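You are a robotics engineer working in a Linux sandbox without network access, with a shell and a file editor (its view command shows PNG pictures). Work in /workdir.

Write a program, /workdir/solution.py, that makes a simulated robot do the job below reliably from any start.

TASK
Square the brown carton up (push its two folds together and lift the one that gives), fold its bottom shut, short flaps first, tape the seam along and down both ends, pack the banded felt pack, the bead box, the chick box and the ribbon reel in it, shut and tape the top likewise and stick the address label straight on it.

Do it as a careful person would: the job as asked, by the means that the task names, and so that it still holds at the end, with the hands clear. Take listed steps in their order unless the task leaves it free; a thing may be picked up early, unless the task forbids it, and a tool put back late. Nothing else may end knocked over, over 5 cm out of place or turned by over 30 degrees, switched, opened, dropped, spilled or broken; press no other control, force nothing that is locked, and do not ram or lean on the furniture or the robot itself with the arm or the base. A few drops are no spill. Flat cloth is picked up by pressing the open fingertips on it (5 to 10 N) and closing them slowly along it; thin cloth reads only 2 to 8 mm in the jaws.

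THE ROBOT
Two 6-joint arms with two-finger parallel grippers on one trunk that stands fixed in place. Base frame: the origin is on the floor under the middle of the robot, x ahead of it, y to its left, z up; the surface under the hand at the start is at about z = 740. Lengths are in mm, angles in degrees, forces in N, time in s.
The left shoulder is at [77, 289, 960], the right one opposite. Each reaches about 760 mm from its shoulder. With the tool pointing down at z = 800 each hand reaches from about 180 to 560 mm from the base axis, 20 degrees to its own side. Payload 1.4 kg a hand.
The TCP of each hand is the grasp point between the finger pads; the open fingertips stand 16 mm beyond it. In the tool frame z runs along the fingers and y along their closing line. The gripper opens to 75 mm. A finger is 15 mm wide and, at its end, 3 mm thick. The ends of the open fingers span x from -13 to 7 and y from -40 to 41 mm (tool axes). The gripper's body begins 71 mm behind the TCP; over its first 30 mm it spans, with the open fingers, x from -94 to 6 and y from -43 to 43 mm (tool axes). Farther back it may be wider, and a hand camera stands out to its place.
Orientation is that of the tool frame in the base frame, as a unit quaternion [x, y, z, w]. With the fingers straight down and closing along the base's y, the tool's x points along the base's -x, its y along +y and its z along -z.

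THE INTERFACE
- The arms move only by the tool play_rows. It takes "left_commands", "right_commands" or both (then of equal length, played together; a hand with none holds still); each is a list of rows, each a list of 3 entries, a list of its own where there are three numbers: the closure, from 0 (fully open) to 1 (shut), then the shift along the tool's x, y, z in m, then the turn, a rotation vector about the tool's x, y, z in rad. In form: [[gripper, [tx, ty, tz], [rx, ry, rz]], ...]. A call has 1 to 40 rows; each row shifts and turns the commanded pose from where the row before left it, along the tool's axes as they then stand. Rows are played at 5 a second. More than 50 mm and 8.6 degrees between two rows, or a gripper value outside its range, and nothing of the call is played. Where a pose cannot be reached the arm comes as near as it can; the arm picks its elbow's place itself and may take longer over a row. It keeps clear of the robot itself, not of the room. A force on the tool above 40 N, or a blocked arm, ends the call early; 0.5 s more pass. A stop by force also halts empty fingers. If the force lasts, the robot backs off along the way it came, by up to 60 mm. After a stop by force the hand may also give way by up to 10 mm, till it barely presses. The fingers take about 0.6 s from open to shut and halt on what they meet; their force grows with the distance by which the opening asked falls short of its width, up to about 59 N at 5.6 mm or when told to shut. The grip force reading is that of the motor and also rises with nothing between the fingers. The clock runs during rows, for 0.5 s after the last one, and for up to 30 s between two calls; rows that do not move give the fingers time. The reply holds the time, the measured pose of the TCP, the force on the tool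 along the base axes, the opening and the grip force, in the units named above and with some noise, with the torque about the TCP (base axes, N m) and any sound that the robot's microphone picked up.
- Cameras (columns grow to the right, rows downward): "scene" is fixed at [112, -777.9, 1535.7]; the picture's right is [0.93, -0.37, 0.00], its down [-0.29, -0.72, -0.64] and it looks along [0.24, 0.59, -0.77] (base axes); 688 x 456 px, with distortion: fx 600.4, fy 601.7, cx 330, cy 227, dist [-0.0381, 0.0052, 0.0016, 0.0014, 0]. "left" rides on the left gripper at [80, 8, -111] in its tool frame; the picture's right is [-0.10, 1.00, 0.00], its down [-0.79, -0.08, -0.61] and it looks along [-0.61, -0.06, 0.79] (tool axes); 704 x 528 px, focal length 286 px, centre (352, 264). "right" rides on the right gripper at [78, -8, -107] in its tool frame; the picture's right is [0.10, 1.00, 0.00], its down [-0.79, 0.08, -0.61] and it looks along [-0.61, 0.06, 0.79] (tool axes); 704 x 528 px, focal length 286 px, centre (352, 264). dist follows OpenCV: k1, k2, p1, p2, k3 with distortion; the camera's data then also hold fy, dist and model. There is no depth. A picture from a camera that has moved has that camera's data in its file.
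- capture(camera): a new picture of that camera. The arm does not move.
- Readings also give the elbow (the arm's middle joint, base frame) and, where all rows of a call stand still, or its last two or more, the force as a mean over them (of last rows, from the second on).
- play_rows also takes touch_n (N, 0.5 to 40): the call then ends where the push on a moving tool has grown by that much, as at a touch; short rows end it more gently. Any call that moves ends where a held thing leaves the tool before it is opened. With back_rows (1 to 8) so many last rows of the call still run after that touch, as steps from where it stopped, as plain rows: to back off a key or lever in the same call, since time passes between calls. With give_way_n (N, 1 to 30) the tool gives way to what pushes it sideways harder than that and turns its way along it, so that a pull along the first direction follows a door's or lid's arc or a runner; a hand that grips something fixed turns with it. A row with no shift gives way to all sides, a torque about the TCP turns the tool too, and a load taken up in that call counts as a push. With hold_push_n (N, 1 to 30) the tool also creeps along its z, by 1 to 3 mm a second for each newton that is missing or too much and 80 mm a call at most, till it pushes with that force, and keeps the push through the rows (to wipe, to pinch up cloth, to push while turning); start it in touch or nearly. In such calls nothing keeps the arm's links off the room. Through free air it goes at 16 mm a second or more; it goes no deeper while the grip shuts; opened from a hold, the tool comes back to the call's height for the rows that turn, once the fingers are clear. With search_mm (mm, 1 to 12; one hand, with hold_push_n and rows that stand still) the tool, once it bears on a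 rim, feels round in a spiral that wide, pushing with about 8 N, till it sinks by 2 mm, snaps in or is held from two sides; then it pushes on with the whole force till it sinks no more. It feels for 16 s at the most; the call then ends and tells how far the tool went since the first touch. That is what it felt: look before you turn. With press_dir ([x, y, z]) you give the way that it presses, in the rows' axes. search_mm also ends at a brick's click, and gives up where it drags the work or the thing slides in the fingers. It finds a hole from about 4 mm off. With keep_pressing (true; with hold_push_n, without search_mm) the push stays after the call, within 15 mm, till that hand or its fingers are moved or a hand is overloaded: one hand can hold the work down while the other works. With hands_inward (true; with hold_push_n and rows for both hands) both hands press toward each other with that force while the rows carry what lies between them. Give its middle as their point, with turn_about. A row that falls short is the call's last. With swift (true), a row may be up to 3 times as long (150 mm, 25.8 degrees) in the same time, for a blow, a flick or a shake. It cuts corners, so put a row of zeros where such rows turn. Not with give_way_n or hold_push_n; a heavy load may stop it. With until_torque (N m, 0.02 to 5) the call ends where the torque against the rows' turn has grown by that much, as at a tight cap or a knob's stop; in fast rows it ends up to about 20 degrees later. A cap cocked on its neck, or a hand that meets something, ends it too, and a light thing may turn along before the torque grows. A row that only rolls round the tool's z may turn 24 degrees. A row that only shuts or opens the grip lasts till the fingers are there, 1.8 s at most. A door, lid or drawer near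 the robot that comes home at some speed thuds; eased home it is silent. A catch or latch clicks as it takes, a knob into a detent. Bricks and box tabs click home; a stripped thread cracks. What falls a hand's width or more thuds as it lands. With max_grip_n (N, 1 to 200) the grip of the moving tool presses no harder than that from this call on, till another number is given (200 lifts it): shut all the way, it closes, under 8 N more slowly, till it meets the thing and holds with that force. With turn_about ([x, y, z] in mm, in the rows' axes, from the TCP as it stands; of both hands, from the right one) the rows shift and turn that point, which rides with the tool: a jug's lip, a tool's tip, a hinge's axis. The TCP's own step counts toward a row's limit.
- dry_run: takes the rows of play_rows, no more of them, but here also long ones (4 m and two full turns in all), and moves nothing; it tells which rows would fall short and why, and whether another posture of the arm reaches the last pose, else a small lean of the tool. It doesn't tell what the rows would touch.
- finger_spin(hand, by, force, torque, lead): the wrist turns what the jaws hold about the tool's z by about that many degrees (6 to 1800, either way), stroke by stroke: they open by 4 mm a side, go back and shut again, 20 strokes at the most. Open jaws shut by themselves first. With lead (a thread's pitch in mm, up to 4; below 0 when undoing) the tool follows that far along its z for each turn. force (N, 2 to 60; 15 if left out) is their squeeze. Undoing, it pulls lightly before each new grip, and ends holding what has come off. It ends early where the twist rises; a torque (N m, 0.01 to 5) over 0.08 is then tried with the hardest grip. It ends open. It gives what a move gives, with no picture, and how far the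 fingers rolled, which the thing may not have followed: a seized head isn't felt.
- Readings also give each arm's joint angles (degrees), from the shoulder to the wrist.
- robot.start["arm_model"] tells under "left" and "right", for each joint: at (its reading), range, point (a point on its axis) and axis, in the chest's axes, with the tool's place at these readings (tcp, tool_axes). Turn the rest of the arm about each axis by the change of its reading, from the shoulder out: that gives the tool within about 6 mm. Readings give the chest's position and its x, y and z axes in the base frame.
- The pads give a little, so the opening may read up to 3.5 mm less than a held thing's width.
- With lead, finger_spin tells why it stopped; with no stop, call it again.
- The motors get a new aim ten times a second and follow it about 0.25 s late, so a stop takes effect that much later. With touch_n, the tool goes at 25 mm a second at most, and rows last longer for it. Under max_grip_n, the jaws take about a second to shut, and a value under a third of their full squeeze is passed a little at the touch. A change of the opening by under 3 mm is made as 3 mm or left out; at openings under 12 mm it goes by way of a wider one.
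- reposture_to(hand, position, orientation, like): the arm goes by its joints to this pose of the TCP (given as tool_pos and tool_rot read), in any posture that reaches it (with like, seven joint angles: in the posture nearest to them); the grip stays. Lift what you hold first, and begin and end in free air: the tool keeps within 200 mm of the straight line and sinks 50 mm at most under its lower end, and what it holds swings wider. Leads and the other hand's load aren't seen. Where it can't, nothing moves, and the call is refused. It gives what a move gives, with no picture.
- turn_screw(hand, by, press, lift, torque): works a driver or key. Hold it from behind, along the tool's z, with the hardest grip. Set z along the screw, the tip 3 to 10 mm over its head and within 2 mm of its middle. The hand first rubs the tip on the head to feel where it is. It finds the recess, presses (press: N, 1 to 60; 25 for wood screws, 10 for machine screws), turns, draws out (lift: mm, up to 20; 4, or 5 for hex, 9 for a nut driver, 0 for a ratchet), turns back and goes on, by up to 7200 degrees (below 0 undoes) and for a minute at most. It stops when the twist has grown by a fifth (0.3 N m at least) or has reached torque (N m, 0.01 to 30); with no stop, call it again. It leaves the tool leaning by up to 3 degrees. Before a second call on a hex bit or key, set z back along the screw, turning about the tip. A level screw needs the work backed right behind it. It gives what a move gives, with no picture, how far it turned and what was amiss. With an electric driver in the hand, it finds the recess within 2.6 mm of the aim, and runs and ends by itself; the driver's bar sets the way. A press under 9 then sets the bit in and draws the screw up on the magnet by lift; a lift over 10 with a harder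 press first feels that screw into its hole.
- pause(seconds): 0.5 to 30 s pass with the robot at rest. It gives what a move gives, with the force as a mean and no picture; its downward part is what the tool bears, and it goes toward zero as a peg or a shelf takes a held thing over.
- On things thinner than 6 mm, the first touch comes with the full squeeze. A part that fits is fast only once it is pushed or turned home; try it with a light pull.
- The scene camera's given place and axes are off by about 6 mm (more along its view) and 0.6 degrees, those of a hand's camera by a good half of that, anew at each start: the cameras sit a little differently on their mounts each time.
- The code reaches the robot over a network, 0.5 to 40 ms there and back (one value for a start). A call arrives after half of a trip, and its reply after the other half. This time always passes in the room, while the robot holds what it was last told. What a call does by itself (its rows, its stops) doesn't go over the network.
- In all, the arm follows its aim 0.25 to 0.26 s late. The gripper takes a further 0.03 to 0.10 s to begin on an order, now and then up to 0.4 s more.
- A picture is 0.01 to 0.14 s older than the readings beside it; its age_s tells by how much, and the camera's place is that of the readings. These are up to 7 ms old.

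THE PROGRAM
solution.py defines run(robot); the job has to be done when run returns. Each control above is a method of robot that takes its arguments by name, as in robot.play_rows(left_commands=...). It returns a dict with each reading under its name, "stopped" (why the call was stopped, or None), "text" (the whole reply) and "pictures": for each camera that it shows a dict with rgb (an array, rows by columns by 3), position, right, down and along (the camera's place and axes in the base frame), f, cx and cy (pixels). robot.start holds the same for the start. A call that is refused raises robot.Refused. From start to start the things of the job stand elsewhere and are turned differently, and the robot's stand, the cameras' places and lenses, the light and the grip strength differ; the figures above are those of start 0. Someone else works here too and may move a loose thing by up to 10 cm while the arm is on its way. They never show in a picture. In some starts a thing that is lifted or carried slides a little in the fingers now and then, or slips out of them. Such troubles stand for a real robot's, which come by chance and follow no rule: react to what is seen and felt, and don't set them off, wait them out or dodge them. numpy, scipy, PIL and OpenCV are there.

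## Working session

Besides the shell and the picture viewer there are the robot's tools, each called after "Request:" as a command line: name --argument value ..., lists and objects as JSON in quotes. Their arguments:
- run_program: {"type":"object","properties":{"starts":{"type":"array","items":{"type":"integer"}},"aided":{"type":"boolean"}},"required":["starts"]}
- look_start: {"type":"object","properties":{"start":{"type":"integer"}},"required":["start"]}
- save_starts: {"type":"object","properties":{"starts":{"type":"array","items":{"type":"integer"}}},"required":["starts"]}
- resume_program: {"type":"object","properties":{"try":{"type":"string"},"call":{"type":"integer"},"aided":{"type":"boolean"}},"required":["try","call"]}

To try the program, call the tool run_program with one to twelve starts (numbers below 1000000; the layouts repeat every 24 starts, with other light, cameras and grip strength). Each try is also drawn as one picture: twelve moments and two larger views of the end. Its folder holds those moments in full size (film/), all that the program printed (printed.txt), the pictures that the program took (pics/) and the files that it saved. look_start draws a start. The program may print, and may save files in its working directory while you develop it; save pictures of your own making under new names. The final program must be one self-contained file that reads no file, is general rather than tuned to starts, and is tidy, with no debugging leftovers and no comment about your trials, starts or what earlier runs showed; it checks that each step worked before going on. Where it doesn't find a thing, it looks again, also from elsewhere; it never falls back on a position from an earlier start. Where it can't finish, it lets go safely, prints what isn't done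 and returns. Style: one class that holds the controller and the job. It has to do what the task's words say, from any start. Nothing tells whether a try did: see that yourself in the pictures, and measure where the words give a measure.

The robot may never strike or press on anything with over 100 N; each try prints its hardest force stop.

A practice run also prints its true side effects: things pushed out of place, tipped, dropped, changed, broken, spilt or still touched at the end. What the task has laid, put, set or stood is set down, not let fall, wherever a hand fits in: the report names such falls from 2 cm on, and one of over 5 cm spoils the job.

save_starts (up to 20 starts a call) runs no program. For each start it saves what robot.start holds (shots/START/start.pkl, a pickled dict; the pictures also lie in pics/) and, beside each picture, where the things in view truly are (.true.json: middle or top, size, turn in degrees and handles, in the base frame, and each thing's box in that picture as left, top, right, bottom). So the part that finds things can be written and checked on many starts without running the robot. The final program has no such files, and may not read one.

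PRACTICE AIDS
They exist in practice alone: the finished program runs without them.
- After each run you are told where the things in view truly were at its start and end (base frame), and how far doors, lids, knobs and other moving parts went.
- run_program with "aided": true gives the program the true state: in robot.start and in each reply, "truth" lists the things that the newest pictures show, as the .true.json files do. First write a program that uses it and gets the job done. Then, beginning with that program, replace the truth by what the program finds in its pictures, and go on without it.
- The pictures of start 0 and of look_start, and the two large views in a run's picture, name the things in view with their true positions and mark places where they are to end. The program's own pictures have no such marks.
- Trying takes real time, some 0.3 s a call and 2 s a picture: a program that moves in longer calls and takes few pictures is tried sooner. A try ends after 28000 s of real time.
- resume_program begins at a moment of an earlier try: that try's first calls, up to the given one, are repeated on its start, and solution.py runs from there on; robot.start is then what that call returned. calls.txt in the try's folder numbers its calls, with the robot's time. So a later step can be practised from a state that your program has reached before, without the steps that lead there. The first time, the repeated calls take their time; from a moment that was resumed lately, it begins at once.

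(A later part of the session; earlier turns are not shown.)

```bash
cd /workdir; cat > /tmp/e1.py <<'E'
import sys; sys.path.insert(0,'/workdir')
from ed import *
sub(70,'''        The lane holds the carton's pose, the force found so far, how far off its faces were felt and the tape's
        sounds. Tells by how much the roller missed its place.''','''        The lane holds the carton's pose, the force found so far, how far off its faces were felt, the tape's sounds
        and the number of steps since the last of them. Tells by how much the roller missed its place.''',
'''        lane["heard"] += re.findall("rip|snap", str(self.reading["heard"]))
''','''        sounds = re.findall("rip|snap", str(self.reading["heard"]))
        lane.update(heard=lane["heard"] + sounds, silent=0 if sounds else lane["silent"] + 1)
''',
'''shift=0 * Z, heard=[])''','''shift=0 * Z, heard=[], silent=0)''',
'''        for push in (3, 4.5, 6, 7, 8):
            if push <= 6 or not lane["heard"]:
                self.roll(lane, -ON_WALL, -3, -3, X, push)
        for height, push in ((12, 5.5), (30, 5), (43, 4.5), (48, 2)):
            self.roll(lane, -ON_WALL, height, -3, X, push, feel=height < 40)
        if lane["heard"][-1:] != ["rip"]:
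            raise Trouble("the tape didn't take on the end wall")
''','''        for aside in (0, 5):
            lane["shift"][1] = aside
            for push in (3, 4.5, 6, 7, 8):
                if push <= 6 or not lane["heard"]:
                    self.roll(lane, -ON_WALL, -3, -3, X, push)
            self.roll(lane, -ON_WALL, 12, -3, X, 5.5)
            if lane["heard"]:
                break
        else:
            raise Trouble("the tape didn't take on the end wall")
        for height, push in ((30, 5), (43, 4.5), (48, 2)):
            self.roll(lane, -ON_WALL, height, -3, X, push, feel=height < 40)
        if lane["heard"][-1] != "rip":
            raise Trouble("the tape broke on the end wall")
''',
'''            sounds = len(lane["heard"])
            self.roll(lane, along, ON_TOP, tilt, -Z, 8, mm=8)
            if len(lane["heard"]) == sounds:
''','''            self.roll(lane, along, ON_TOP, tilt, -Z, 8, mm=8)
            if lane["silent"]:
''',
'''        for height, push in ((41, 5), (27, 5.5), (14, 5.5)):
            self.roll(lane, ON_WALL, height, -52, -X, push)
        whole = "snap" not in lane["heard"]
        self.roll(lane, ON_WALL, -1, -52, -X, 5.5)
        return whole
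''','''        self.roll(lane, ON_WALL, 41, -52, -X, 5)
        lane["silent"] = 0
        for height in (27, 14, -1):
            whole = "snap" not in lane["heard"]
            self.roll(lane, ON_WALL, height, -52, -X, 5.5)
            while 1 < lane["silent"] < 6:
                lane["shift"][1] -= 3
                self.roll(lane, ON_WALL, height, -52, -X, 4.5, feel=False)
        return whole and lane["silent"] < 2
''',
'''raise Trouble("the tape broke on the seam")''','''raise Trouble("the tape didn't come all the way")''')
sub(90,'''        except (Trouble, Stuck, self.robot.Refused) as trouble:
            print(f"Giving up: {trouble}. Not done: {'; '.join(step[0] for step in steps)}.")
            for last_step in (self.recover, lambda: self.park(*SIDE)):
                with suppress(Trouble, self.robot.Refused):
''','''        except Exception as trouble:
            print(f"Giving up: {trouble!r}. Not done: {'; '.join(step[0] for step in steps)}.")
            for last_step in (self.recover, lambda: self.park(*SIDE)):
                with suppress(Exception):
''')
E
python3 /tmp/e1.py; cat dev.py | sed -n 1,200p | cut -c1-220; cat /tmp/m1.py
```

```text
"dev layer: truth, logging, resume"
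import sys,os,glob,pickle,builtins,time,traceback
exec(compile(''.join(open(f).read() for f in sorted(glob.glob('/workdir/src/*.py'))),'/workdir/core.py','exec'))
open('/workdir/core.py','w').write(''.join(open(f).read() for f in sorted(glob.glob('/workdir/src/*.py'))))
A=vec
INRUN='/runs/' in os.getcwd(); _log=open('log.txt','w') if INRUN else sys.stdout
def print(*a,**k): builtins.print(*a,**k,file=_log,flush=True)
def f0(v): return '['+' '.join('%.0f'%x for x in np.ravel(v))+']'
def f1(v): return '['+' '.join('%.1f'%x for x in np.ravel(v))+']'
def f2(v): return '['+' '.join('%.2f'%x for x in np.ravel(v))+']'
CAL0={'left':(A(-0.52,0.84,-0.10,0.68,0.69,1.11),A(-2.13,-2.05,5.12),A(-0.30,-0.34,6.84,0.12,-0.18,-0.04)),'right':(A(0.65,0.14,0.44,-0.97,2.31,0.85),A(3.71,2.62,-2.31),A(11.12,1.28,-12.51,-0.02,-0.42,-0.07))}
CAL1={'left':(A(-1.39,0.88,0,-1.26,-0.17,-0.90),A(-13.17,-8.39,0.87),A(-3.61,-3.27,-2.15,-0.24,0.17,0.02)),'right':(A(-0.08,-0.75,0.52,-5.53,0.48,0.76),A(-21.67,1.47,-0.17),A(-4.33,0.26,6.04,-0.08,-0.05,0.06))}
def load_state(run,call,start='*'):
    return pickle.load(open(glob.glob('/workdir/runs/%03d_start%s/state/%d.pk'%(run,start,call))[0],'rb'))
class Any:
    def __init__(s,v): s.v=v
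    def __repr__(s): return "any"
    __array_ufunc__=None
    __lt__=__gt__=__le__=__ge__=lambda a,b:True
    __sub__=__add__=lambda a,b:a
class Mock:
    "kinematic stand-in for the robot"
    class Refused(Exception): pass
    def __init__(s,start): s.start=start; s.r=dict(start); s.P=None
    def play_rows(s,**kw):
        r={k:v for k,v in s.r.items() if 'reach' not in k}; r['stopped']=None; r['heard']=None
        for h in SIDE:
            for i,(g,t,w) in enumerate(kw.get(h+'_commands',[])):
                assert np.linalg.norm(t)<=.05 and np.linalg.norm(w)<=.1501,(t,w)
                p,R=s.P[h]; p=p+R@A(*t)*1000; R=R@Rotation.from_rotvec(w).as_matrix(); q=inverse(h,p,R)
                if (q<LOWEST-A(0,0,17,0,0,0)).any() or (q>HIGHEST).any(): r[h+' hand out of reach']=(i,f0(p),f0(q)); break
                s.P[h]=(p,R); r[h+'_joint angles']=list(np.insert(q,2,0)); r[h+'_grip_width']=75*(1-g); r[h+'_tool_pos']=p; r[h+'_tool_rot']=Rotation.from_matrix(R).as_quat()
        r['t']+=.5+.2*max(len(kw.get(h+'_commands',[])) for h in SIDE); s.r=r; return r
    def pause(s,seconds): return s.r
    def reposture_to(s,hand,position,orientation,like):
        s.P[hand]=(A(*position),Rotation.from_quat(orientation).as_matrix()); return s.play_rows(**{hand+'_commands':[[1-s.r[hand+'_grip_width']/75,[0,0,0],[0,0,0]]]})
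    def capture(s,camera): return dict(s.r,pictures={camera:pickle.load(open('/workdir/shots/1/start.pkl','rb'))['pictures'][camera]})
class Dev(Packer):
    def __init__(s,robot,cal=None,at=None):
        "at=(run,call): resume"
        if robot is None:
            if isinstance(at,tuple): st=load_state(*at); robot=Mock(st['reading'])
            else:
                import json; r=pickle.load(open('/workdir/shots/%d/start.pkl'%(at if at is not None else 1),'rb')); r['truth']=[t for j in glob.glob('/workdir/shots/%d/pics/*.true.json'%(at if at is not None else 1)) for
        super().__init__(robot); s.T={}; s.calls=0; s.mem={}; s.verbose=True
        if isinstance(at,tuple):
            try: s.__dict__.update(load_state(*at))
            except IndexError:
                print('no state'); s.calls=at[1]
                for h in SIDE: s.opening[h]=s.reading[h+'_grip_width']
            s.reading=robot.start
            if s.gun_home is None and 'gun' in s.places: s.gun_home=s.places['gun']
            if s.__dict__.get('inland') is not None: s.corner=table_corner(s.inland>0)
            if 'holding' in s.__dict__: s.last_seen=s.box,s.bends; del s.holding
        for h,c in (cal or {}).items(): s.error[h]=s.calibration[h]=np.concatenate(c) if len(c)==3 else c
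        if isinstance(robot,Mock): robot.P={h:forward(h,s.aim[h])[:2] for h in SIDE}
        s.heed(); s.dirty=False
    def heed(s):
        t=s.reading.get('truth') or []; s.T.update({x['name']:x for x in t}); s.fresh={x['name'] for x in t}
    def save(s):
        if INRUN and s.dirty:
            os.makedirs('state',exist_ok=True); d={k:v for k,v in s.__dict__.items() if k not in('robot','verbose','watch') and not callable(v)}; d['reading']={k:v for k,v in s.reading.items() if k!='pictures'}
            if 'after' in d: d['aim']={**d['aim'],**d.pop('after')}
            pickle.dump(d,open('state/%d.pk'%s.calls,'wb')); s.dirty=False
    def call(s,name,**kw):
        r=super().call(name,**kw); s.calls+=1; s.heed(); s.dirty=True
        extra={k:v for k,v in r.items() if not k.startswith(('left_','right_','chest','left joints','right joints','stopped')) and k not in('t','stops so far','taken','text','truth','pictures','arm_model') and v}
        if extra.get('heard')=='rip': extra.pop('heard')
        if r.get('stopped') or extra: print('  !!',s.calls,(r.get('stopped') or '')[:200],extra)
        if name!='play_rows': s.save()
        return r
    def play(s,*a,**k):
        ok=super().play(*a,**k); s.save(); return ok
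    def jaws(s,*a,**k):
        w=super().jaws(*a,**k); s.save(); return Any(w) if isinstance(s.robot,Mock) else w
    watch=False
    def follow(s,W,knots,*a,**k):
        knots=list(knots)
        for ks in([[n] for n in knots] if s.watch==2 else [knots]):
            super().follow(W,ks,*a,**k)
            if s.watch: print('k%d'%ks[-1],*[f0(s.pose(h,None,TIP)[0]-s.pose(h,W[h]['q'][ks[-1]],TIP)[0])+f0(s.push(h,TIP)) for h in SIDE if h in W],end=' '); s.show()
    def say(s,*a): print('%3d %5.1f'%(s.calls,s.reading['t']),*a)
    def snap(s,cam,name=None):
        pic=s.call('capture',camera=cam)['pictures'][cam]; s.save()
        if name and INRUN: cv2.imwrite(name+'.png',pic['rgb'][...,::-1]); pickle.dump(dict(pic=pic,q={h:s.angles(h) for h in SIDE},truth=s.reading.get('truth')),open(name+'.pkl','wb'))
        return pic
    def flaps(s):
        return ' '.join('%s:%.0f'%(''.join(w[0] for w in n.split()[2:]),t['now']) for n,t in sorted(s.T.items()) if n in s.fresh and 'now' in t and abs(t['now'])>0.6 and 'back wall' not in n and 'left wall' not in n)
    def true_box(s):
        T=s.T; th=[T[k]['now'] for k in('brown carton left wall','brown carton right wall') if k in s.fresh]; th=th[0] if th else 90
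        ct,st=cos(th),sin(th); M=[];W=[]
        wall={'front':A(-75*ct,75*st+1.75,0),'back':A(75*ct,-75*st-1.75,0),'left':A(-110-1.75*st,-1.75*ct,0),'right':A(110+1.75*st,1.75*ct,0)}
        for k,p in wall.items():
            nm='brown carton' if k=='front' else 'brown carton %s wall'%k
            if nm in s.fresh: M.append(p); W.append(T[nm]['centre'])
            for end,sg in(('top',1),('bottom',-1)):
                nm='brown carton %s %s flap'%(k,end)
                if nm in s.fresh: M.append(p+Z*sg*(48 if k in('front','back') else 44.9)); W.append(T[nm]['pivot'])
        if len(M)<3: return np.zeros(3),np.eye(3)
        M,W=np.array(M),np.array(W,float); R=Rotation.align_vectors(W-W.mean(0),M-M.mean(0))[0].as_matrix()
        return W.mean(0)-R@M.mean(0),R
    def true_skew(s):
        c,B=s.true_box(); U=upright(c,B)[1]; th=[s.T[k]['now'] for k in('brown carton left wall','brown carton right wall') if k in s.fresh]; th=th[0] if th else 90
        d=U.T@B@A(-cos(th),sin(th),0); return arctan(d[0]*np.sign(d[1]),abs(d[1]))
    def show(s,name=None,cam='scene'):
        if name is not None: s.snap(cam,name)
        c,B=s.true_box(); s.say('BOX',f0(c),'az%.0f'%(arctan(B[1,0],B[0,0])%180),'' if abs(B[2,2])>.9995 else 'x'+f2(B[:,0])+'z'+f2(B[:,2]),s.flaps()); return c,B
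    def true_flat(s):
        t=s.T['brown carton']; return A(*t['centre'][:2],740),turn(Z,t['yaw'])
    def true_gun(s):
        t=s.T['red tape gun']; G=turn(Z,t['yaw']); return A(*t['centre'])+G@A(141.5,-49.5,0),G
    def roll(s,lane,along,height,tilt,*a,**k):
        if isinstance(s.robot,Mock): lane['force']=0*Z; lane['shift']=0*Z
        miss=0*Z
        try: miss=super().roll(lane,along,height,tilt,*a,**k)
        except Trouble as e:
            if not(isinstance(s.robot,Mock) and 'ran off' in str(e)): raise
        if s.watch:
            c,B=upright(*s.true_box()); B=B*A(-1,-1,1); p,R=s.pose('right',None,s.gun_in_hand[0]); G=R@s.gun_in_hand[1]; Gb=B.T@G
            slip=f0(G.T@(A(*s.T['red tape gun']['centre'])-p)-A(-141.5,49.5,0)) if 'red tape gun' in s.fresh else '?'
            s.say('%4d %3d %3d'%(along,height,tilt),'at',f0(B.T@(p-c)),'tau%.0f'%arctan(Gb[0,0],-Gb[2,0]),'F',f1(lane['force']),'sh',f0(lane['shift']),'slip',slip,'box',f0(B.T@(c-lane['box'][0])),'%.0f'%(arctan(B[1,0],B[
        if isinstance(s.robot,Mock): lane['heard'].append('snap' if along>120 and tilt>-41 else 'rip'); miss=0*Z
        return miss
    def view(s,hand):
        v=super().view(hand); s.save()
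        if INRUN: pickle.dump(dict(pic=s.reading['pictures'][hand],hand=hand,q=s.angles(hand),truth=s.reading.get('truth')),open('v%03d.pkl'%s.calls,'wb')) if s.keep else 0
        return v
    keep=True
    def survey(s,V):
        s.verbose=False; r=super().survey(V); s.verbose=True
        s.say('survey',' '.join('%s %.2f %s;'%(n.split()[0],r[n],f0(p)) for n,p in s.places.items()))
        k=int(os.getcwd().split('start')[1])%24
        if min(r.values())>.5 and not truth_places(k): pickle.dump((s.calibration,dict(s.places),s.inland),open('/workdir/st/lay%d.pk'%k,'wb'))
        return r
    def shows_inside(s,name,view):
        if isinstance(s.robot,Mock): return True
        r=super().shows_inside(name,view); s.say('inside',name,r); s.goods(); return r
    def on_top(s,views):
        if isinstance(s.robot,Mock): m=np.full((2,105,75),.38); m[:,:,26:49]=.6; m[:,24:80,5:43]=.05; return m
        return super().on_top(views)
    def see_label(s):
        r=super().see_label(); s.say('label seen',r if r is None else f1(r)); t=s.T.get('address label')
        if t and not isinstance(s.robot,Mock): c,B=upright(*s.true_box()); s.say('label true',f0(B.T@(A(*t['centre'])-c)),'yaw %.0f'%(t['yaw']-arctan(B[1,0],B[0,0])),t['foot_top_z'],'address label' in s.fresh)
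        return r
    def best_fit(s,views,model,shifts,*a):
        r=super().best_fit(views,model,shifts,*a)
        if s.verbose: s.say('   fit',model['colour'],len(views),'x%d'%len(shifts),'%.2f'%r[0],f0(r[1]),'d',f0((r[1]-model['guess'])[:3]))
        return r
    def check_gun(s):
        if isinstance(s.robot,Mock): return
        try: super().check_gun()
        finally:
            p=s.reading['pictures']['right']; m=View('right',s.angles('right'),p,s.white['right']).mask('gun'); r=s.gun_sight
            P,R=s.pose('right',None,s.gun_in_hand[0]); G=R@s.gun_in_hand[1]; t=s.T['red tape gun']
            s.say('gun iou %.3f area %d %d shift'%((m&r).sum()/(m|r).sum(),r.sum(),m.sum()),f1(np.argwhere(m).mean(0)-np.argwhere(r).mean(0)) if m.any() else '', 'true',f0(G.T@(A(*t['centre'])-P)-A(-141.5,49.5,0)))
    def stays(s,name,hand,q):
        if isinstance(s.robot,Mock): return True
        r=super().stays(name,hand,q); s.say('stays',name,r,f1(s.pose(hand,q)[1].T@(s.pose(hand)[0]-s.pose(hand,q)[0]))); return r
    def squaring(s,*a):
        W=super().squaring(*a)
        return {h:{**w,'aims':w['q']} for h,w in W.items()} if isinstance(s.robot,Mock) and len(a[1])>10 else W
    def glance(s,name,hands): return True if isinstance(s.robot,Mock) else super().glance(name,hands)
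    def locate(s,name):
        if isinstance(s.robot,Mock): s.overview(s.corners(name).mean(0)); return
        try: return super().locate(name)
        finally:
            if name=='carton' and s.T: s.show(); print('          skew %.0f'%s.true_skew()) if abs(s.true_skew())>3 else 0
    def goods(s):
        c,B=upright(*s.true_box())
        s.say(*['%s %s %.0f%s;'%(n.split()[-2],f0(B.T@(A(*t['centre'])-c)+Z*(c[2]-740)),t['yaw']-arctan(B[1,0],B[0,0]),'' if n in s.fresh else '(old)') for n,t in s.T.items() if n.replace('banded ','') in GOODS])
    def true_things(s):
        for n,t in s.T.items():
            if 'size' in t and 'centre' in t and 'carton' not in n and 'label' not in n and 'gun' not in n: s.blocks[n.replace('banded ','')]=(A(*t['centre']),turn(Z,t['yaw']),A(*t['size'])/2)
        if 'address label' in s.T:
            t=s.T['address label']; R=turn(Z,t['yaw']); s.blocks['feeder']=(A(*t['centre'][:2],778)+R@A(0,15,0),R,A(60,72,40))
def guarded(f):
    def run(robot):
        try: f(robot)
        except Exception as e: print('FAIL',repr(e),[(f.name,f.lineno) for f in traceback.extract_tb(e.__traceback__)][3:])
    return run

def truth_places(k):
    "places of a layout from the survey fits or the true files"
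    import json
    f=glob.glob('/workdir/st/lay%d.pk'%k)
    if f: return pickle.load(open(f[0],'rb'))
    f=glob.glob('/workdir/runs/08[34]_start%d/fit.pk'%k)
    if f: E,R,_,inl=pickle.load(open(f[0],'rb')); return E,R,inl
class Blind(Dev):
    "mock with known places"
    def __init__(s,k): super().__init__(None,None,at=k%24); s.k=k; s.verbose=False
    def survey(s,V):
        E,R,inl=truth_places(s.k); s.corner=table_corner(inl>0); s.calibration=dict(E); s.error=dict(E)
        for n,p in R.items(): s.note(n,p)
        return {}
def go(g,first=0,last=99):
    for i,f in list(enumerate(g.steps()))[first:last]:
        t=time.process_time(); g.achieve(*f); g.dirty=True; g.save(); g.say('== step',i,f[0],'cpu %.0f'%(time.process_time()-t))
import sys; sys.path.insert(0,'/workdir')
from x3 import *
import dev
for k in map(int,sys.argv[1:]):
    g=Blind(k); L=[]; g.say=lambda *a:L.append(a); acts=[]
    def wrap(n,info):
        f=getattr(g,n)
        def w(*a): 
            r=f(*a); acts.append(info(*a)); return r
        setattr(g,n,w)
    wrap('move_thing',lambda n,p:n.split()[0]+f0(g.places[n])); wrap('note',lambda n,p:'flat'+f0(p) if n=='flat carton' else '')
    t=time.time()
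    try: go(g); r='OK'
    except Exception as e: r='FAIL after step %s: %s %s'%(L[-1][1] if L else None,e,[f.name for f in traceback.extract_tb(e.__traceback__)][2:7])
    print(k,r,'W',g.work,' '.join(a for a in acts if a),'t %.0f cpu %.0f'%(g.reading['t'],time.time()-t))
```

```bash
cd /workdir; cat src/30_control.py
```

```text
class Packer:
    """The controller of both arms, and the job."""

    def __init__(self, robot):
        self.robot = robot
        self.reading = robot.start
        self.random = np.random.default_rng(0)
        self.calibration = {hand: np.zeros(15) for hand in SIDE}
        self.error = dict(self.calibration)
        self.white, self.own, self.places = {}, dict.fromkeys(SIDE, False), {}
        self.box = self.bends = self.corner = self.work = self.gun_home = self.gun_in_hand = self.gun_sight = self.way_back = None
        self.last_seen, self.lost, self.attempt, self.cramped = (None, None), [], 0, False
        self.aim = {hand: self.angles(hand) for hand in SIDE}
        self.sag = {hand: np.zeros(6) for hand in SIDE}
        self.opening = {hand: STROKE for hand in SIDE}
        self.held = dict.fromkeys(SIDE)
        self.load = dict.fromkeys(SIDE, NO_LOAD)
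        self.blocks = {"table": (vec(500, 0, TABLE - 100), np.eye(3), vec(900, 1200, 100)),
                       "beam": BEAM, "mast": (vec(-20, 0, 1200), np.eye(3), vec(45, 45, 340))}

    # ------------------------------------------------------------------ kinematics

    def angles(self, hand):
        """The arm's joint angles as they read now."""
        axes = Rotation.from_quat(self.reading[hand + "_tool_rot"]).as_matrix()
        fine = inverse(hand, np.array(self.reading[hand + "_tool_pos"], float), axes)
        coarse = np.delete(np.array(self.reading[hand + "_joint angles"], float), 2)
        return fine if np.abs(fine - coarse).max() < 1 else coarse

    def pose(self, hand, q=None, point=(0, 0, 0)):
        """Where a point of the tool truly is, and the tool's axes, at these joint readings or now."""
        q = self.angles(hand) if q is None else q
        position, axes = forward(hand, q + offsets(q, self.error[hand]))[:2]
        return position + self.error[hand][6:9] + apply(axes, point), axes

    def solve(self, hand, place, axes, point=(0, 0, 0)):
        """Joint readings that bring a point of the tool to a place."""
        position = place - apply(axes, point) - self.error[hand][6:9]
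        q = inverse(hand, position, np.broadcast_to(axes, position.shape + (3,)))
        return q - offsets(q - self.error[hand][:6], self.error[hand])

    def jacobian(self, hand, q, point):
        """The point's motion (m) for a radian of each joint, one joint a row."""
        position, axes, (shoulder, elbow, wrist, neck), link = forward(hand, q + offsets(q, self.error[hand]))
        place, side, across = position + apply(axes, point), SIDE[hand], link[..., 1]
        joints = ((-side * Z, vec(60, 300 * side, 0)), (across, shoulder), (across, elbow), (across, wrist),
                  (-side * link[..., 0], neck), (-side * axes[..., 2], neck))
        return np.stack([np.cross(axis, place - origin) for axis, origin in joints], -2) / 1000

    def loaded(self, hand, q, force, point):
        """The aim at which the soft arm stands at q while the point pushes with the force."""
        return q + np.degrees(apply(self.jacobian(hand, q, point), force) / STIFFNESS)

    def push(self, hand, point):
        """The force with which a point of the tool pushes, from how far the joints have given way."""
        q = self.angles(hand)
        weight = 1 / vec(6, 6, 6, 1, 1, 1)
        torque = STIFFNESS * np.radians(self.aim[hand] - self.sag[hand] - q)
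        return np.linalg.lstsq(weight[:, None] * self.jacobian(hand, q, point), weight * torque, rcond=None)[0]

    # ------------------------------------------------------------------ planning

    def balls(self, hand, q, opening=None):
        """Centres and radii of the balls that fill the hand, its load and the arm."""
        position, axes, (shoulder, elbow, wrist, neck), link = forward(hand, q + offsets(q, self.error[hand]))
        local = np.vstack([hand_balls(self.opening[hand] if opening is None else opening), self.load[hand]])
        arm = [neck + link @ vec(-63, 0, 0), neck + link @ vec(-55, 0, -45), wrist]
        arm += [wrist + (elbow - wrist) * share for share in (0.2, 0.4, 0.6, 0.8, 1)]
        arm += [elbow + (shoulder - elbow) * share for share in (0.25, 0.5)]
        centres = np.concatenate([position[..., None, :] + local[:, :3] @ np.swapaxes(axes, -1, -2),
                                  np.stack(arm, -2)], -2)
        return centres + self.error[hand][6:9], np.r_[local[:, 3], 36, 32, 42, [38] * 5, 40, 40]

    def clearance(self, hand, q, blocks, opening=None, touching=False):
        """The least gap to the blocks and to the robot; if the fingertips touch, the load may, and less counts as much near them.

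        The robot keeps its hands off its beam as if they were open.
        """
        centres, radii = self.balls(hand, q, opening)
        gaps = block_gaps(centres, blocks) - radii
        if touching:
            behind = 16 - hand_balls(0)[:, 2]
            fingers = gaps[..., :len(behind)]
            fingers[...] = np.where(behind < 5, 25, fingers * np.maximum(50 / behind, 1))
            gaps[..., len(behind):-10] = 25
        elbow, middle = centres[..., -3:-2, :], centres[..., -1:, :]
        upper_arm = elbow + (middle - elbow) * vec(0.8, 1.2, 1.6, 2, 2)[:, None] - times((0, 0, 0, 0, 55), Z)
        tips = self.pose(hand, q[..., None, :], OPEN_TIPS)[0]
        other_shoulder = vec(60, -300 * SIDE[hand], 0) + times((905, 960, 1015), Z)
        return np.min([gaps.min(-1), block_gaps(tips, [BEAM]).min(-1) - 5,
                       ball_gaps((centres[..., :-8, :], radii[:-8]), (upper_arm, np.full(5, 55))),
                       ball_gaps((centres, radii), (other_shoulder, np.full(3, 85)))], 0)

    def arms_gap(self, hand, q, other_q, opening=None, other_opening=None):
        return ball_gaps(self.balls(hand, q, opening), self.balls(OTHER[hand], other_q, other_opening))

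    def surroundings(self, *without):
        return [block for name, block in self.blocks.items() if not name.startswith(without)]

    def within_reach(self, *without):
        """The surroundings for a hand that has to go as far out as it can; what stands at the back leans away from it."""
        centre, axes, half = self.blocks["back"]
        return self.surroundings("back", *without) + [(centre + 70 * X, axes, half)]

    def forget(self, *names):
        self.blocks = {name: block for name, block in self.blocks.items() if not name.startswith(names)}

    def plan(self, hand, knots, point, opening, beside=None, rigid=False, touching=False):
        """The best way through knots, each of which offers many poses for a point of the tool.

        A knot is a dict of place, axes, blocks and, if need be, force and dislike. A rigid way takes the same one
        of the poses at every knot. The other arm stands at beside, or goes through it knot by knot.
        """
        found = []
        for knot in knots:
            q = self.solve(hand, knot["place"], knot["axes"], point).reshape(-1, 6)
            room = np.minimum(margin(q), margin(self.loaded(hand, q, knot.get("force", 0 * Z), point)))
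            found.append((q, np.where(room > 1.5, np.maximum(14 - room, 0) ** 2 / 25 + knot.get("dislike", 0), np.inf)))
        able = np.isfinite(sum(cost for _, cost in found)) if rigid else True
        total, trail = None, []
        for number, (knot, (q, cost)) in enumerate(zip(knots, found)):
            index = np.flatnonzero(able & np.isfinite(cost))
            gap = self.clearance(hand, q[index], knot["blocks"], opening, touching)
            index, cost = index[gap > 0], (cost[index] + np.maximum(22 - gap, 0) ** 3 / 700)[gap > 0]
            if beside is not None:
                other = beside["q"][number] if isinstance(beside, dict) else beside
                gap = self.arms_gap(hand, q[index], other, opening, beside["opening"] if isinstance(beside, dict) else None)
                index, cost = index[gap > ARMS_APART], (cost + np.maximum(55 - gap, 0) ** 2 / 150)[gap > ARMS_APART]
            if not len(index):
                return None
            before = np.zeros(len(index), int)
            if total is not None:
                last, last_q = trail[-1][:2]
                a, b = q[index], last_q
                step = ((a * a).sum(1)[:, None] + (b * b).sum(1) - 2 * a @ b.T) / 300
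                step = np.where(index[:, None] == last, step, np.inf if rigid else step + step ** 2 / 8 + 0.3) + total
                before, cost = step.argmin(1), cost + step.min(1)
            total = cost
            trail.append((index, q[index], before))
            if rigid:
                able = np.isin(np.arange(len(q)), index)
        choice, indices, way = total.argmin(), [], []
        for index, q, before in trail[::-1]:
            indices, way, choice = [index[choice]] + indices, [q[choice]] + way, before[choice]
        force = np.array([knot.get("force", 0 * Z) for knot in knots])
        return dict(q=np.array(way), aims=self.loaded(hand, np.array(way), force, point), index=indices[0],
                    cost=total.min(), opening=opening)

    def plan_one(self, hand, what, knots, point, opening, **manner):
        way = self.plan(hand, knots, point, opening, self.angles(OTHER[hand]), **manner)
        if way is None:
            raise NoWay(f"the {hand} hand finds no way to {what}")
        return way

    def plan_both(self, what, tasks):
        """Ways for both hands that keep clear of each other; a task holds the arguments of plan."""
        pairs = []
        for hand in SIDE:
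            first = self.plan(hand, **tasks[hand])
            second = first and self.plan(OTHER[hand], beside=first, **tasks[OTHER[hand]])
            if second:
                pairs.append({hand: first, OTHER[hand]: second})
        if not pairs:
            raise NoWay(f"the hands find no way to {what}")
        return min(pairs, key=lambda pair: sum(way["cost"] for way in pair.values()))

    def route(self, hand, goal, other_q, blocks, opening):
        """Knots of a way through free air from where the arm is to the goal, or None."""

        def gaps(q):
            return np.minimum(self.clearance(hand, q, blocks, opening), self.arms_gap(hand, q, other_q, opening) - ARMS_APART + 15)

        def way_out(q):
            position, axes = self.pose(hand, q)
            ends = self.solve(hand, position + 55 * np.vstack([-axes[:, 2], Z, unit(self.random.normal(size=(60, 3)))]), axes)
            room = np.minimum(gaps(q + (ends - q) * vec(0.15, 0.3, 0.5, 1)[:, None, None]), 40).sum(0)
            return ends[np.argmax(np.where(margin(ends) > min(3, margin(q)), room, -np.inf))] if gaps(q) < 28 else q

        def rate(vias):
            knots = np.concatenate([np.broadcast_to(first, (len(vias), 1, 6)), vias, np.broadcast_to(last, (len(vias), 1, 6))], 1)
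            legs = np.diff(knots, axis=1)
            gap = gaps(knots[:, :-1, None] + legs[:, :, None] * np.linspace(0, 1, 10, endpoint=False)[:, None])
            length = np.linalg.norm(legs * vec(2, 2, 1.5, 1, 1, 0.7), axis=-1)
            crowding = (np.maximum(35 - gap, 0) ** 2).mean(2) * (length + 3) / 150
            return (length + crowding).sum(1) + 30 * np.maximum(least + 8 - gap.min((1, 2)), 0)

        start = self.angles(hand)
        if gaps(blend([start, goal], np.linspace(0, 1, 60))).min() > min(28, gaps(np.array([start, goal])).min() - 1):
            return np.array([goal])
        first, last = way_out(start), way_out(goal)
        least = min(10, gaps(np.array([first, last])).min() - 8)
        for attempt in range(6):
            vias = blend([first, last], vec(0.25, 0.5, 0.75))
            for spread in (22 + 8 * attempt, 20, 14, 14, 9, 9, 6, 6, 4):
                noise = self.random.normal(size=(32, 3, 6)) * 0.6 + self.random.normal(size=(32, 1, 6)) * 0.8
                noise *= self.random.random((32, 3, 1)) * (self.random.random((32, 1, 6)) < 0.7)
                trials = np.clip(np.vstack([[vias], vias + spread * noise]), LOWEST + 5, HIGHEST - 5)
                vias = trials[rate(trials).argmin()]
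            knots = np.vstack([first, vias, last])
            if gaps(blend(knots, np.linspace(0, 4, 150))).min() > least:
                return np.vstack([knots, goal])
        return None

    # ------------------------------------------------------------------ moving

    def call(self, name, **arguments):
        reply = getattr(self.robot, name)(**arguments)
        self.reading = {**self.reading, "heard": None, **reply}
        return reply

    def play(self, ways, openings=None, mm=10.0, deg=3.0, **manner):
        """Take the arms' aims through knots, knot by knot together; tells whether they got through."""
        for hand in ways:
            self.opening[hand] = (openings or {}).get(hand, self.opening[hand])
        knots = {hand: np.vstack([self.aim[hand], way]) for hand, way in ways.items()}
        count = max(len(way) for way in knots.values()) - 1
        fine = np.linspace(0, count, 24 * count + 1)
        effort = np.full(len(fine) - 1, 1e-4)
        for hand, way in knots.items():
            q = blend(way, fine * (len(way) - 1) / count)
            position, axes = forward(hand, q)[:2]
            effort = np.max([effort, np.linalg.norm(np.diff(position, axis=0), axis=1) / mm,
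                             angle_between(axes[1:], axes[:-1]) / deg, np.abs(np.diff(q, axis=0)).max(1) / 10], 0)
        effort = np.r_[0, np.cumsum(effort)]
        steps = np.interp(np.linspace(0, effort[-1], int(np.ceil(effort[-1])) + 1), effort, fine)
        first = 0
        while first < len(steps) - 1:
            commands, ends = {}, {}
            for hand, way in knots.items():
                q = np.vstack([self.aim[hand], blend(way, steps[first + 1:first + 41] * (len(way) - 1) / count)])
                commands[hand + "_commands"], ends[hand] = self.rows(hand, q), q[-1]
            reading = self.call("play_rows", **commands, **manner)
            if not reading["stopped"] and not any("out of reach" in key for key in reading):
                self.aim.update(ends)
                first += 40
                continue
            self.aim = {hand: self.angles(hand) for hand in SIDE}
            self.set_commands()
            slip = re.search(r"row (\d+) \((\w+) hand\): the held thing left", reading["stopped"] or "")
            if not slip or self.held.get(slip.group(2)):
                if slip:
                    name = self.lose(slip.group(2))
                    self.lost += [name] * (name in self.places)
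                    raise Trouble(f"the {name} has slipped out of the fingers")
                return False
            first += int(slip.group(1)) - 1
        return True

    def rest(self, hand, q):
        """The aims at which an arm stands at these joint angles without pushing."""
        if self.held[hand] and self.held[hand][0] == "gun":
            point, held = self.gun_in_hand
            return within_ranges(self.loaded(hand, q, GUN_WEIGHT * Z, point + held @ GUN_MASS))
        return within_ranges(q + self.sag[hand])

    def set_commands(self):
        """Rows count from the commanded pose, which isn't known after a stop: command both arms to stay where they are."""
        for hand in SIDE:
            aim = self.rest(hand, self.angles(hand))
            position, axes = forward(hand, aim)[:2]
            with suppress(self.robot.Refused):
                reading = self.call("reposture_to", hand=hand, position=position.tolist(), like=np.insert(aim, 2, 0).tolist(),
                                    orientation=Rotation.from_matrix(axes).as_quat().tolist())
                self.aim[hand] = self.angles(hand) if reading["stopped"] else aim

    def rows(self, hand, q):
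        """Rows of play_rows that lead through these joint angles."""
        position, axes = forward(hand, q)[:2]
        back = np.swapaxes(axes[:-1], 1, 2)
        shifts = apply(back, np.diff(position, axis=0)) / 1000
        turns = Rotation.from_matrix(back @ axes[1:]).as_rotvec()
        closure = float(1 - self.opening[hand] / STROKE)
        return [[closure, s.tolist(), t.tolist()] for s, t in zip(shifts, turns)]

    def hold(self, hand, name, grip=None, load=NO_LOAD):
        """Note what a hand has taken; the grip is the thing's pose in the tool's frame, the load its balls."""
        self.held[hand], self.load[hand] = (name, grip), load
        self.forget(name)

    def lose(self, hand):
        """Note that a hand is empty again and tell what it held, which counts as being where it was till it has been seen."""
        name, _ = self.held[hand] or (None, None)
        self.held[hand], self.load[hand] = None, NO_LOAD
        if name in self.places:
            self.note(name, self.places[name])
        return name

    def let_go(self, hand, opening):
        self.lose(hand)
        self.jaws(hand, opening, max_grip_n=200)

    def jaws(self, hand, opening, **manner):
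        """Open or shut the jaws and tell how wide they stand."""
        self.opening[hand] = opening
        row = [float(1 - opening / STROKE), [0, 0, 0], [0, 0, 0]]
        return self.call("play_rows", **{hand + "_commands": [row] * 2}, **manner)[hand + "_grip_width"]

    def travel(self, goals, openings=None, blocks=None, mm=40.0, deg=7.5):
        """Take one arm or both through free air to new joint angles."""
        blocks = blocks or self.surroundings()
        openings = {hand: (openings or {}).get(hand, self.opening[hand]) for hand in goals}
        widest = {hand: max(openings[hand], self.opening[hand]) for hand in goals}
        for order in (list(goals), list(goals)[::-1])[:len(goals)]:
            places, ways = {hand: self.angles(hand) for hand in SIDE}, {}
            for hand in order:
                ways[hand] = self.route(hand, goals[hand], places[OTHER[hand]], blocks, widest[hand])
                places[hand] = goals[hand]
            if all(way is not None for way in ways.values()):
                break
        else:
            raise NoWay("there is no free way for the arms")
        moves = [{hand: way} for hand, way in ways.items()]
        if len(ways) == 2:
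            both = [blend(np.vstack([self.aim[hand], ways[hand]]), np.linspace(0, len(ways[hand]), 40)) for hand in SIDE]
            if self.arms_gap("left", *both, widest["left"], widest["right"]).min() > ARMS_APART:
                moves = [ways]
        for move in moves:
            if not self.play(move, openings, mm, deg):
                raise Trouble("an arm was stopped on its way")

    def lift_off(self, hand, shift):
        position, axes = self.pose(hand)
        self.play({hand: self.solve(hand, position + np.array([10 * Z, shift]), axes) + self.sag[hand]}, mm=15)

    def draw_back(self, hand):
        """Ease an arm and take it out of what it was at: back along its fingers, then up."""
        position, axes = self.pose(hand)
        way = self.solve(hand, position + np.vstack([0 * Z, 25 * (Z - axes[:, 2]) + times(range(0, 200, 25), Z)]), axes)
        clear = self.clearance(hand, way, self.surroundings()) > 25
        last = np.argmax(np.r_[clear[:-1] | (margin(way[1:]) < 2), True])
        self.play({hand: self.rest(hand, way[:last + 1])}, mm=15)

    def park(self, *hands):
        goals = {hand: PARKED for hand in hands if np.abs(self.aim[hand] - PARKED).max() > 2}
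        if goals:
            self.travel(goals)

    def arrive(self, ways, blocks=None):
        """Travel to the first knots of planned ways and learn how far the arms sag there."""
        self.travel({hand: way["q"][0] + self.sag[hand] for hand, way in ways.items()},
                    {hand: way["opening"] for hand, way in ways.items()}, blocks)
        for hand in ways:
            self.sag[hand] += 0.7 * (self.aim[hand] - self.angles(hand) - self.sag[hand])

    def best_hand(self, planner):
        """The cheaper of the two hands' ways."""
        ways = {hand: planner(hand) for hand in SIDE}
        hand = min(SIDE, key=lambda hand: ways[hand]["cost"] if ways[hand] else np.inf)
        return {hand: ways[hand]}

    def begin(self, name, planner):
        ways = planner()
        if not all(ways.values()):
            raise NoWay(f"the hands find no way to the {name}")
        self.park(*[hand for hand in SIDE if hand not in ways and not self.held[hand]])
        self.arrive(ways)
        return ways

    def approach(self, name, planner):
        """Go to the start of ways to a thing and look at it from there; tells the ways for where it is then."""
        ways = self.begin(name, planner)
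        for _ in range(4):
            before = self.corners(name)
            if not self.glance(name, ways):
                if "carton" in name:
                    raise Trouble("the carton isn't where it was")
                self.locate(name)
            elif name == "carton":
                return ways
            ways = self.begin(name, planner)
            if np.linalg.norm(self.corners(name) - before, axis=1).max() < 15:
                return ways
        raise Trouble(f"the {name} doesn't stay put")

    def settle(self, hand, q, mm=12.0, deg=4.0):
        """Go to joint angles and make up once for how far the arm falls short of them."""
        for _ in range(2):
            self.play({hand: [q + self.sag[hand]]}, mm=mm, deg=deg)
            self.sag[hand] = self.sag[hand] + 0.8 * (q - self.angles(hand))

    def follow(self, ways, knots, mm=8.0, deg=3.0, trim=None, opening=None):
        """Go through some knots of planned ways, with their forces."""
        aims = {hand: within_ranges(way["aims"][list(knots)] + self.sag[hand] + (trim or {}).get(hand, 0)) for hand, way in ways.items()}
        if not self.play(aims, None if opening is None else dict.fromkeys(ways, opening), mm, deg):
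            raise Trouble("an arm was stopped at its work")

    def track(self, ways, knots, trim=None, gain=0.8, most=14.0, within=np.inf, **manner):
        """Follow planned ways knot by knot, making up for forces that differ from the planned ones.

        A knot is tried up to three times, till the fingertips have come within some distance of it.
        """
        trim = trim or {hand: np.zeros(6) for hand in ways}
        for number in knots:
            for _ in range(3):
                self.follow(ways, [number], trim=trim, **manner)
                for hand, way in ways.items():
                    if np.linalg.norm(self.push(hand, TIP)) < most:
                        trim[hand] = trim[hand] + gain * (way["q"][number] - self.angles(hand))
                if all(np.linalg.norm(self.pose(hand, point=TIP)[0] - self.pose(hand, way["q"][number], TIP)[0]) < within
                       for hand, way in ways.items()):
                    break
        return trim
```

```bash
cd /workdir; cat > /tmp/e2.py <<'E'
import sys; sys.path.insert(0,'/workdir')
from ed import *
sub(90,'''                last = trouble
                self.recover()
''','''                last = trouble
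                try:
                    self.recover()
                except Trouble:
                    self.recover()
''')
E
python3 /tmp/e2.py; sed -i "s/else 'rip'); miss=0\*Z/else 'rip'); miss=0*Z; lane['silent']=0/" dev.py; export OMP_NUM_THREADS=1; (python3 /tmp/m1.py 12 | tail -1 | cut -c1-300) & python3 /tmp/m1.py 8 | tail -1 | cut -c1-300; wait; cp drv_all.py solution.py
```

```text
8 OK W [ 445. -100.] flat[382 -252 -116] ribbon[425 205 -30] chick[365 100 0] flat[390 -140 -90] felt[400 -40 30] bead[400 -40 30] chick[400 -40 -20] ribbon[400 -40 -20] t 856 cpu 54
12 OK W [ 435. -145.] flat[443 -227 -99] bead[245 175 -90] ribbon[485 175 0] flat[350 -240 -96] felt[370 -40 -45] bead[370 -40 -45] chick[370 -40 -45] ribbon[370 -40 -20] t 874 cpu 54
```

Request:
run_program --starts '[32,34,36,44,47,77,78,79,81,83,85,86]' --aided true

```text
start 32: the program ran to its end; ended at 589 s after 338 calls; force stops 2, the hardest at 40 N; side effects: pressed on bookcase with the arm or base; picture: runs/138_start32/film.png
truly, at the start (base frame, mm): banded felt pack middle [285.0, 208.0, 753.0], turned 165.0 degrees; brown carton inside top [351.0, -241.0, 818.0], turned -116.0 degrees; bead box middle [245.0, 56.0, 754.0], turned -61.0 degrees; chick box middle [441.0, 57.0, 757.0], turned -123.0 degrees; ribbon reel middle [299.0, -43.0, 752.0], turned 27.0 degrees; address label middle [562.0, 138.0, 815.0], turned -115.0 degrees; brown carton front bottom flap middle [312.0, -222.0, 742.0], turned to 0.0 degrees (shut 90.0, open 0.0); brown carton left bottom flap middle [331.0, -192.0, 748.0], turned to 0.0 degrees (shut 90.0, open 0.0); brown carton back bottom flap middle [245.0, -356.0, 751.0], turned to 0.0 degrees (shut 90.0, open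 0.0); brown carton left wall middle [405.0, -229.0, 748.0], turned to 2.0 degrees (shut 90.0, open 0.0); brown carton back wall middle [322.0, -394.0, 751.0], turned to 178.0 degrees (shut 90.0, open 0.0); brown carton left top flap middle [479.0, -265.0, 748.0], turned to 0.0 degrees (shut 90.0, open 0.0); brown carton front top flap middle [466.0, -299.0, 742.0], turned to 0.0 degrees (shut 90.0, open 0.0); brown carton back top flap middle [400.0, -433.0, 751.0], turned to 0.0 degrees (shut 90.0, open 0.0); red tape gun middle [463.0, -586.0, 769.0], turned 8.0 degrees
truly, at the end (base frame, mm): brown carton middle [366.0, -180.0, 864.0], turned -43.0 degrees; banded felt pack middle [285.0, 208.0, 753.0], turned 165.0 degrees; brown carton inside top [418.0, -124.0, 906.0], turned -43.0 degrees; bead box middle [245.0, 56.0, 754.0], turned -61.0 degrees; chick box middle [381.0, 93.0, 757.0], turned -1.0 degrees; ribbon reel middle [427.0, 209.0, 752.0], turned 140.0 degrees; address label middle [562.0, 138.0, 815.0], turned -115.0 degrees; brown carton left bottom flap middle [364.0, -74.0, 908.0], turned to 90.0 degrees (shut 90.0, open 0.0); brown carton back bottom flap middle [444.0, -95.0, 912.0], turned to 90.2 degrees (shut 90.0, open 0.0); brown carton front bottom flap middle [392.0, -152.0, 912.0], turned to 90.3 degrees (shut 90.0, open 0.0); brown carton back wall middle [470.0, -67.0, 864.0], turned to 90.1 degrees (shut 90.0, open 0.0); brown carton right bottom flap middle [472.0, -174.0, 908.0], turned to 90.0 degrees (shut 90.0, open 0.0); brown carton left wall middle [336.0, -48.0, 864.0], turned to 89.9 degrees (shut 90.0, open 0.0); brown carton right wall middle [500.0, -199.0, 864.0], turned to 89.9 degrees (shut 90.0, open 0.0); brown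 carton left top flap middle [336.0, -48.0, 782.0], turned to -0.0 degrees (shut 90.0, open 0.0); brown carton back top flap middle [469.0, -68.0, 778.0], turned to 1.9 degrees (shut 90.0, open 0.0)
truly, parts that move: brown carton front bottom flap turns from 90 (shut) to 0 (open) degrees: 0 at the start, -1.8 to 90.3 on the way, 90.3 at the end; brown carton left bottom flap turns from 90 (shut) to 0 (open) degrees: 0 at the start, 0 to 146.4 on the way, 90 at the end; brown carton back bottom flap turns from 90 (shut) to 0 (open) degrees: 0 at the start, -19.7 to 90.3 on the way, 90.2 at the end; brown carton left wall turns from 90 (shut) to 0 (open) degrees: 2 at the start, 2 to 135 on the way, 89.9 at the end; brown carton back wall turns from 90 (shut) to 0 (open) degrees: 178 at the start, 45 to 178 on the way, 90.1 at the end; brown carton left top flap turns from 90 (shut) to 0 (open) degrees: 0 at the start, 0 to 0 on the way, -0 at the end; brown carton front top flap turns from 90 (shut) to 0 (open) degrees: 0 at the start, 0 to 5.4 on the way, 1.2 at the end; brown carton back top flap turns from 90 (shut) to 0 (open) degrees: 0 at the start, -0.4 to 3 on the way, 1.9 at the end

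start 34: the program ran to its end; ended at 1250 s after 677 calls; force stops 0; side effects: none; picture: runs/138_start34/film.png
truly, at the start (base frame, mm): brown carton middle [374.0, -277.0, 742.0], turned -98.0 degrees; banded felt pack middle [258.0, 103.0, 753.0], turned -178.0 degrees; brown carton inside top [333.0, -271.0, 818.0], turned -98.0 degrees; bead box middle [517.0, -132.0, 754.0], turned 26.0 degrees; chick box middle [393.0, -88.0, 757.0], turned -112.0 degrees; ribbon reel middle [366.0, 30.0, 752.0], turned -42.0 degrees; address label middle [488.0, 5.0, 815.0], turned -90.0 degrees; brown carton left wall middle [379.0, -242.0, 748.0], turned to 2.0 degrees (shut 90.0, open 0.0); brown carton left bottom flap middle [297.0, -231.0, 748.0], turned to 0.0 degrees (shut 90.0, open 0.0); brown carton front bottom flap middle [289.0, -265.0, 742.0], turned to 0.0 degrees (shut 90.0, open 0.0); brown carton left top flap middle [461.0, -253.0, 748.0], turned to 0.0 degrees (shut 90.0, open 0.0); brown carton back wall middle [354.0, -425.0, 751.0], turned to 178.0 degrees (shut 90.0, open 0.0); brown carton back bottom flap middle [269.0, -414.0, 751.0], turned to 0.0 degrees (shut 90.0, open 0.0); brown carton front top flap middle [460.0, -288.0, 742.0], turned to 0.0 degrees (shut 90.0, open 0.0); brown carton back top flap middle [440.0, -437.0, 751.0], turned to 0.0 degrees (shut 90.0, open 0.0); label feeder middle [514.0, 5.0, 777.0], turned -90.0 degrees
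truly, at the end (base frame, mm): brown carton middle [385.0, -209.0, 790.0], turned 139.0 degrees; address label middle [417.0, -163.0, 840.0], turned -134.0 degrees; brown carton front top flap middle [410.0, -180.0, 838.0], turned to 90.2 degrees (shut 90.0, open 0.0); brown carton left top flap middle [488.0, -198.0, 834.0], turned to 89.9 degrees (shut 90.0, open 0.0); brown carton left wall middle [518.0, -222.0, 790.0], turned to 88.3 degrees (shut 90.0, open 0.0); brown carton back top flap middle [457.0, -119.0, 838.0], turned to 90.1 degrees (shut 90.0, open 0.0); brown carton right top flap middle [378.0, -100.0, 834.0], turned to 89.9 degrees (shut 90.0, open 0.0); red tape gun middle [367.0, -699.0, 769.0], turned 14.0 degrees; brown carton right wall middle [349.0, -76.0, 790.0], turned to 88.3 degrees (shut 90.0, open 0.0); brown carton back wall middle [482.0, -90.0, 790.0], turned to 91.7 degrees (shut 90.0, open 0.0); leaflet middle [727.0, -370.0, 873.0], turned -90.0 degrees
truly, parts that move: brown carton left wall turns from 90 (shut) to 0 (open) degrees: 2 at the start, 2 to 135 on the way, 88.3 at the end; brown carton left bottom flap turns from 90 (shut) to 0 (open) degrees: 0 at the start, 0 to 145.7 on the way, 89.7 at the end; brown carton front bottom flap turns from 90 (shut) to 0 (open) degrees: 0 at the start, -1.8 to 90.3 on the way, 89.9 at the end; brown carton left top flap turns from 90 (shut) to 0 (open) degrees: 0 at the start, -8.7 to 148 on the way, 89.9 at the end; brown carton back wall turns from 90 (shut) to 0 (open) degrees: 178 at the start, 45 to 178 on the way, 91.7 at the end; brown carton back bottom flap turns from 90 (shut) to 0 (open) degrees: 0 at the start, -16.2 to 90.2 on the way, 89.9 at the end; brown carton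 front top flap turns from 90 (shut) to 0 (open) degrees: 0 at the start, 0 to 90.3 on the way, 90.2 at the end; brown carton back top flap turns from 90 (shut) to 0 (open) degrees: 0 at the start, -0.9 to 90.3 on the way, 90.1 at the end

start 36: the program ran to its end; ended at 1186 s after 656 calls; force stops 0; side effects: none; picture: runs/138_start36/film.png
truly, at the start (base frame, mm): banded felt pack middle [359.0, 135.0, 753.0], turned -78.0 degrees; brown carton inside top [393.0, -225.0, 818.0], turned -99.0 degrees; bead box middle [245.0, -118.0, 754.0], turned 112.0 degrees; chick box middle [207.0, 32.0, 757.0], turned 64.0 degrees; ribbon reel middle [374.0, -50.0, 752.0], turned 134.0 degrees; address label middle [467.0, 25.0, 815.0], turned -89.0 degrees; label feeder middle [493.0, 25.0, 777.0], turned -89.0 degrees; brown carton back bottom flap middle [325.0, -366.0, 751.0], turned to 0.0 degrees (shut 90.0, open 0.0); brown carton front bottom flap middle [349.0, -218.0, 742.0], turned to 0.0 degrees (shut 90.0, open 0.0); brown carton left bottom flap middle [358.0, -184.0, 748.0], turned to 0.0 degrees (shut 90.0, open 0.0); brown carton right bottom flap middle [323.0, -401.0, 744.0], turned to -0.0 degrees (shut 90.0, open 0.0); brown carton back wall middle [410.0, -380.0, 751.0], turned to 178.0 degrees (shut 90.0, open 0.0); brown carton left wall middle [440.0, -197.0, 748.0], turned to 2.0 degrees (shut 90.0, open 0.0); brown carton right wall middle [405.0, -414.0, 744.0], turned to 2.0 degrees (shut 90.0, open 0.0); brown carton back top flap middle [495.0, -393.0, 751.0], turned to 0.0 degrees (shut 90.0, open 0.0); brown carton front top flap middle [519.0, -245.0, 742.0], turned to 0.0 degrees (shut 90.0, open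 0.0)
truly, at the end (base frame, mm): brown carton middle [391.0, -355.0, 790.0], turned 168.0 degrees; banded felt pack middle [411.0, -246.0, 760.0], turned 169.0 degrees; bead box middle [410.0, -242.0, 787.0], turned -8.0 degrees; chick box middle [206.0, 29.0, 757.0], turned 53.0 degrees; ribbon reel middle [238.0, 173.0, 752.0], turned -154.0 degrees; address label middle [467.0, 25.0, 815.0], turned -89.0 degrees; brown carton back top flap middle [417.0, -203.0, 876.0], turned to 0.3 degrees (shut 90.0, open 0.0); brown carton front top flap middle [392.0, -354.0, 876.0], turned to 1.1 degrees (shut 90.0, open 0.0); brown carton right top flap middle [295.0, -257.0, 872.0], turned to 0.4 degrees (shut 90.0, open 0.0); brown carton back wall middle [417.0, -203.0, 790.0], turned to 92.0 degrees (shut 90.0, open 0.0); brown carton left top flap middle [514.0, -301.0, 872.0], turned to 0.3 degrees (shut 90.0, open 0.0); brown carton right wall middle [295.0, -257.0, 790.0], turned to 88.0 degrees (shut 90.0, open 0.0); brown carton left wall middle [514.0, -301.0, 790.0], turned to 88.0 degrees (shut 90.0, open 0.0); brown carton front bottom flap middle [399.0, -317.0, 742.0], turned to 90.3 degrees (shut 90.0, open 0.0); brown carton right bottom flap middle [332.0, -263.0, 746.0], turned to 90.0 degrees (shut 90.0, open 0.0); brown carton left bottom flap middle [476.0, -295.0, 746.0], turned to 90.0 degrees (shut 90.0, open 0.0)
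truly, parts that move: brown carton back bottom flap turns from 90 (shut) to 0 (open) degrees: 0 at the start, -17.1 to 90.3 on the way, 90.1 at the end; brown carton front bottom flap turns from 90 (shut) to 0 (open) degrees: 0 at the start, -5.8 to 90.4 on the way, 90.3 at the end; brown carton left bottom flap turns from 90 (shut) to 0 (open) degrees: 0 at the start, 0 to 151 on the way, 90 at the end; brown carton right bottom flap turns from 90 (shut) to 0 (open) degrees: -0 at the start, -0 to 149.1 on the way, 90 at the end; brown carton back wall turns from 90 (shut) to 0 (open) degrees: 178 at the start, 45 to 178 on the way, 92 at the end; brown carton left wall turns from 90 (shut) to 0 (open) degrees: 2 at the start, 2 to 135 on the way, 88 at the end; brown carton right wall turns from 90 (shut) to 0 (open) degrees: 2 at the start, 2 to 135 on the way, 88 at the end; brown carton back top flap turns from 90 (shut) to 0 (open) degrees: 0 at the start, -0.7 to 5.9 on the way, 0.3 at the end

start 44: the program ran to its end; ended at 1122 s after 600 calls; force stops 0; side effects: none; picture: runs/138_start44/film.png
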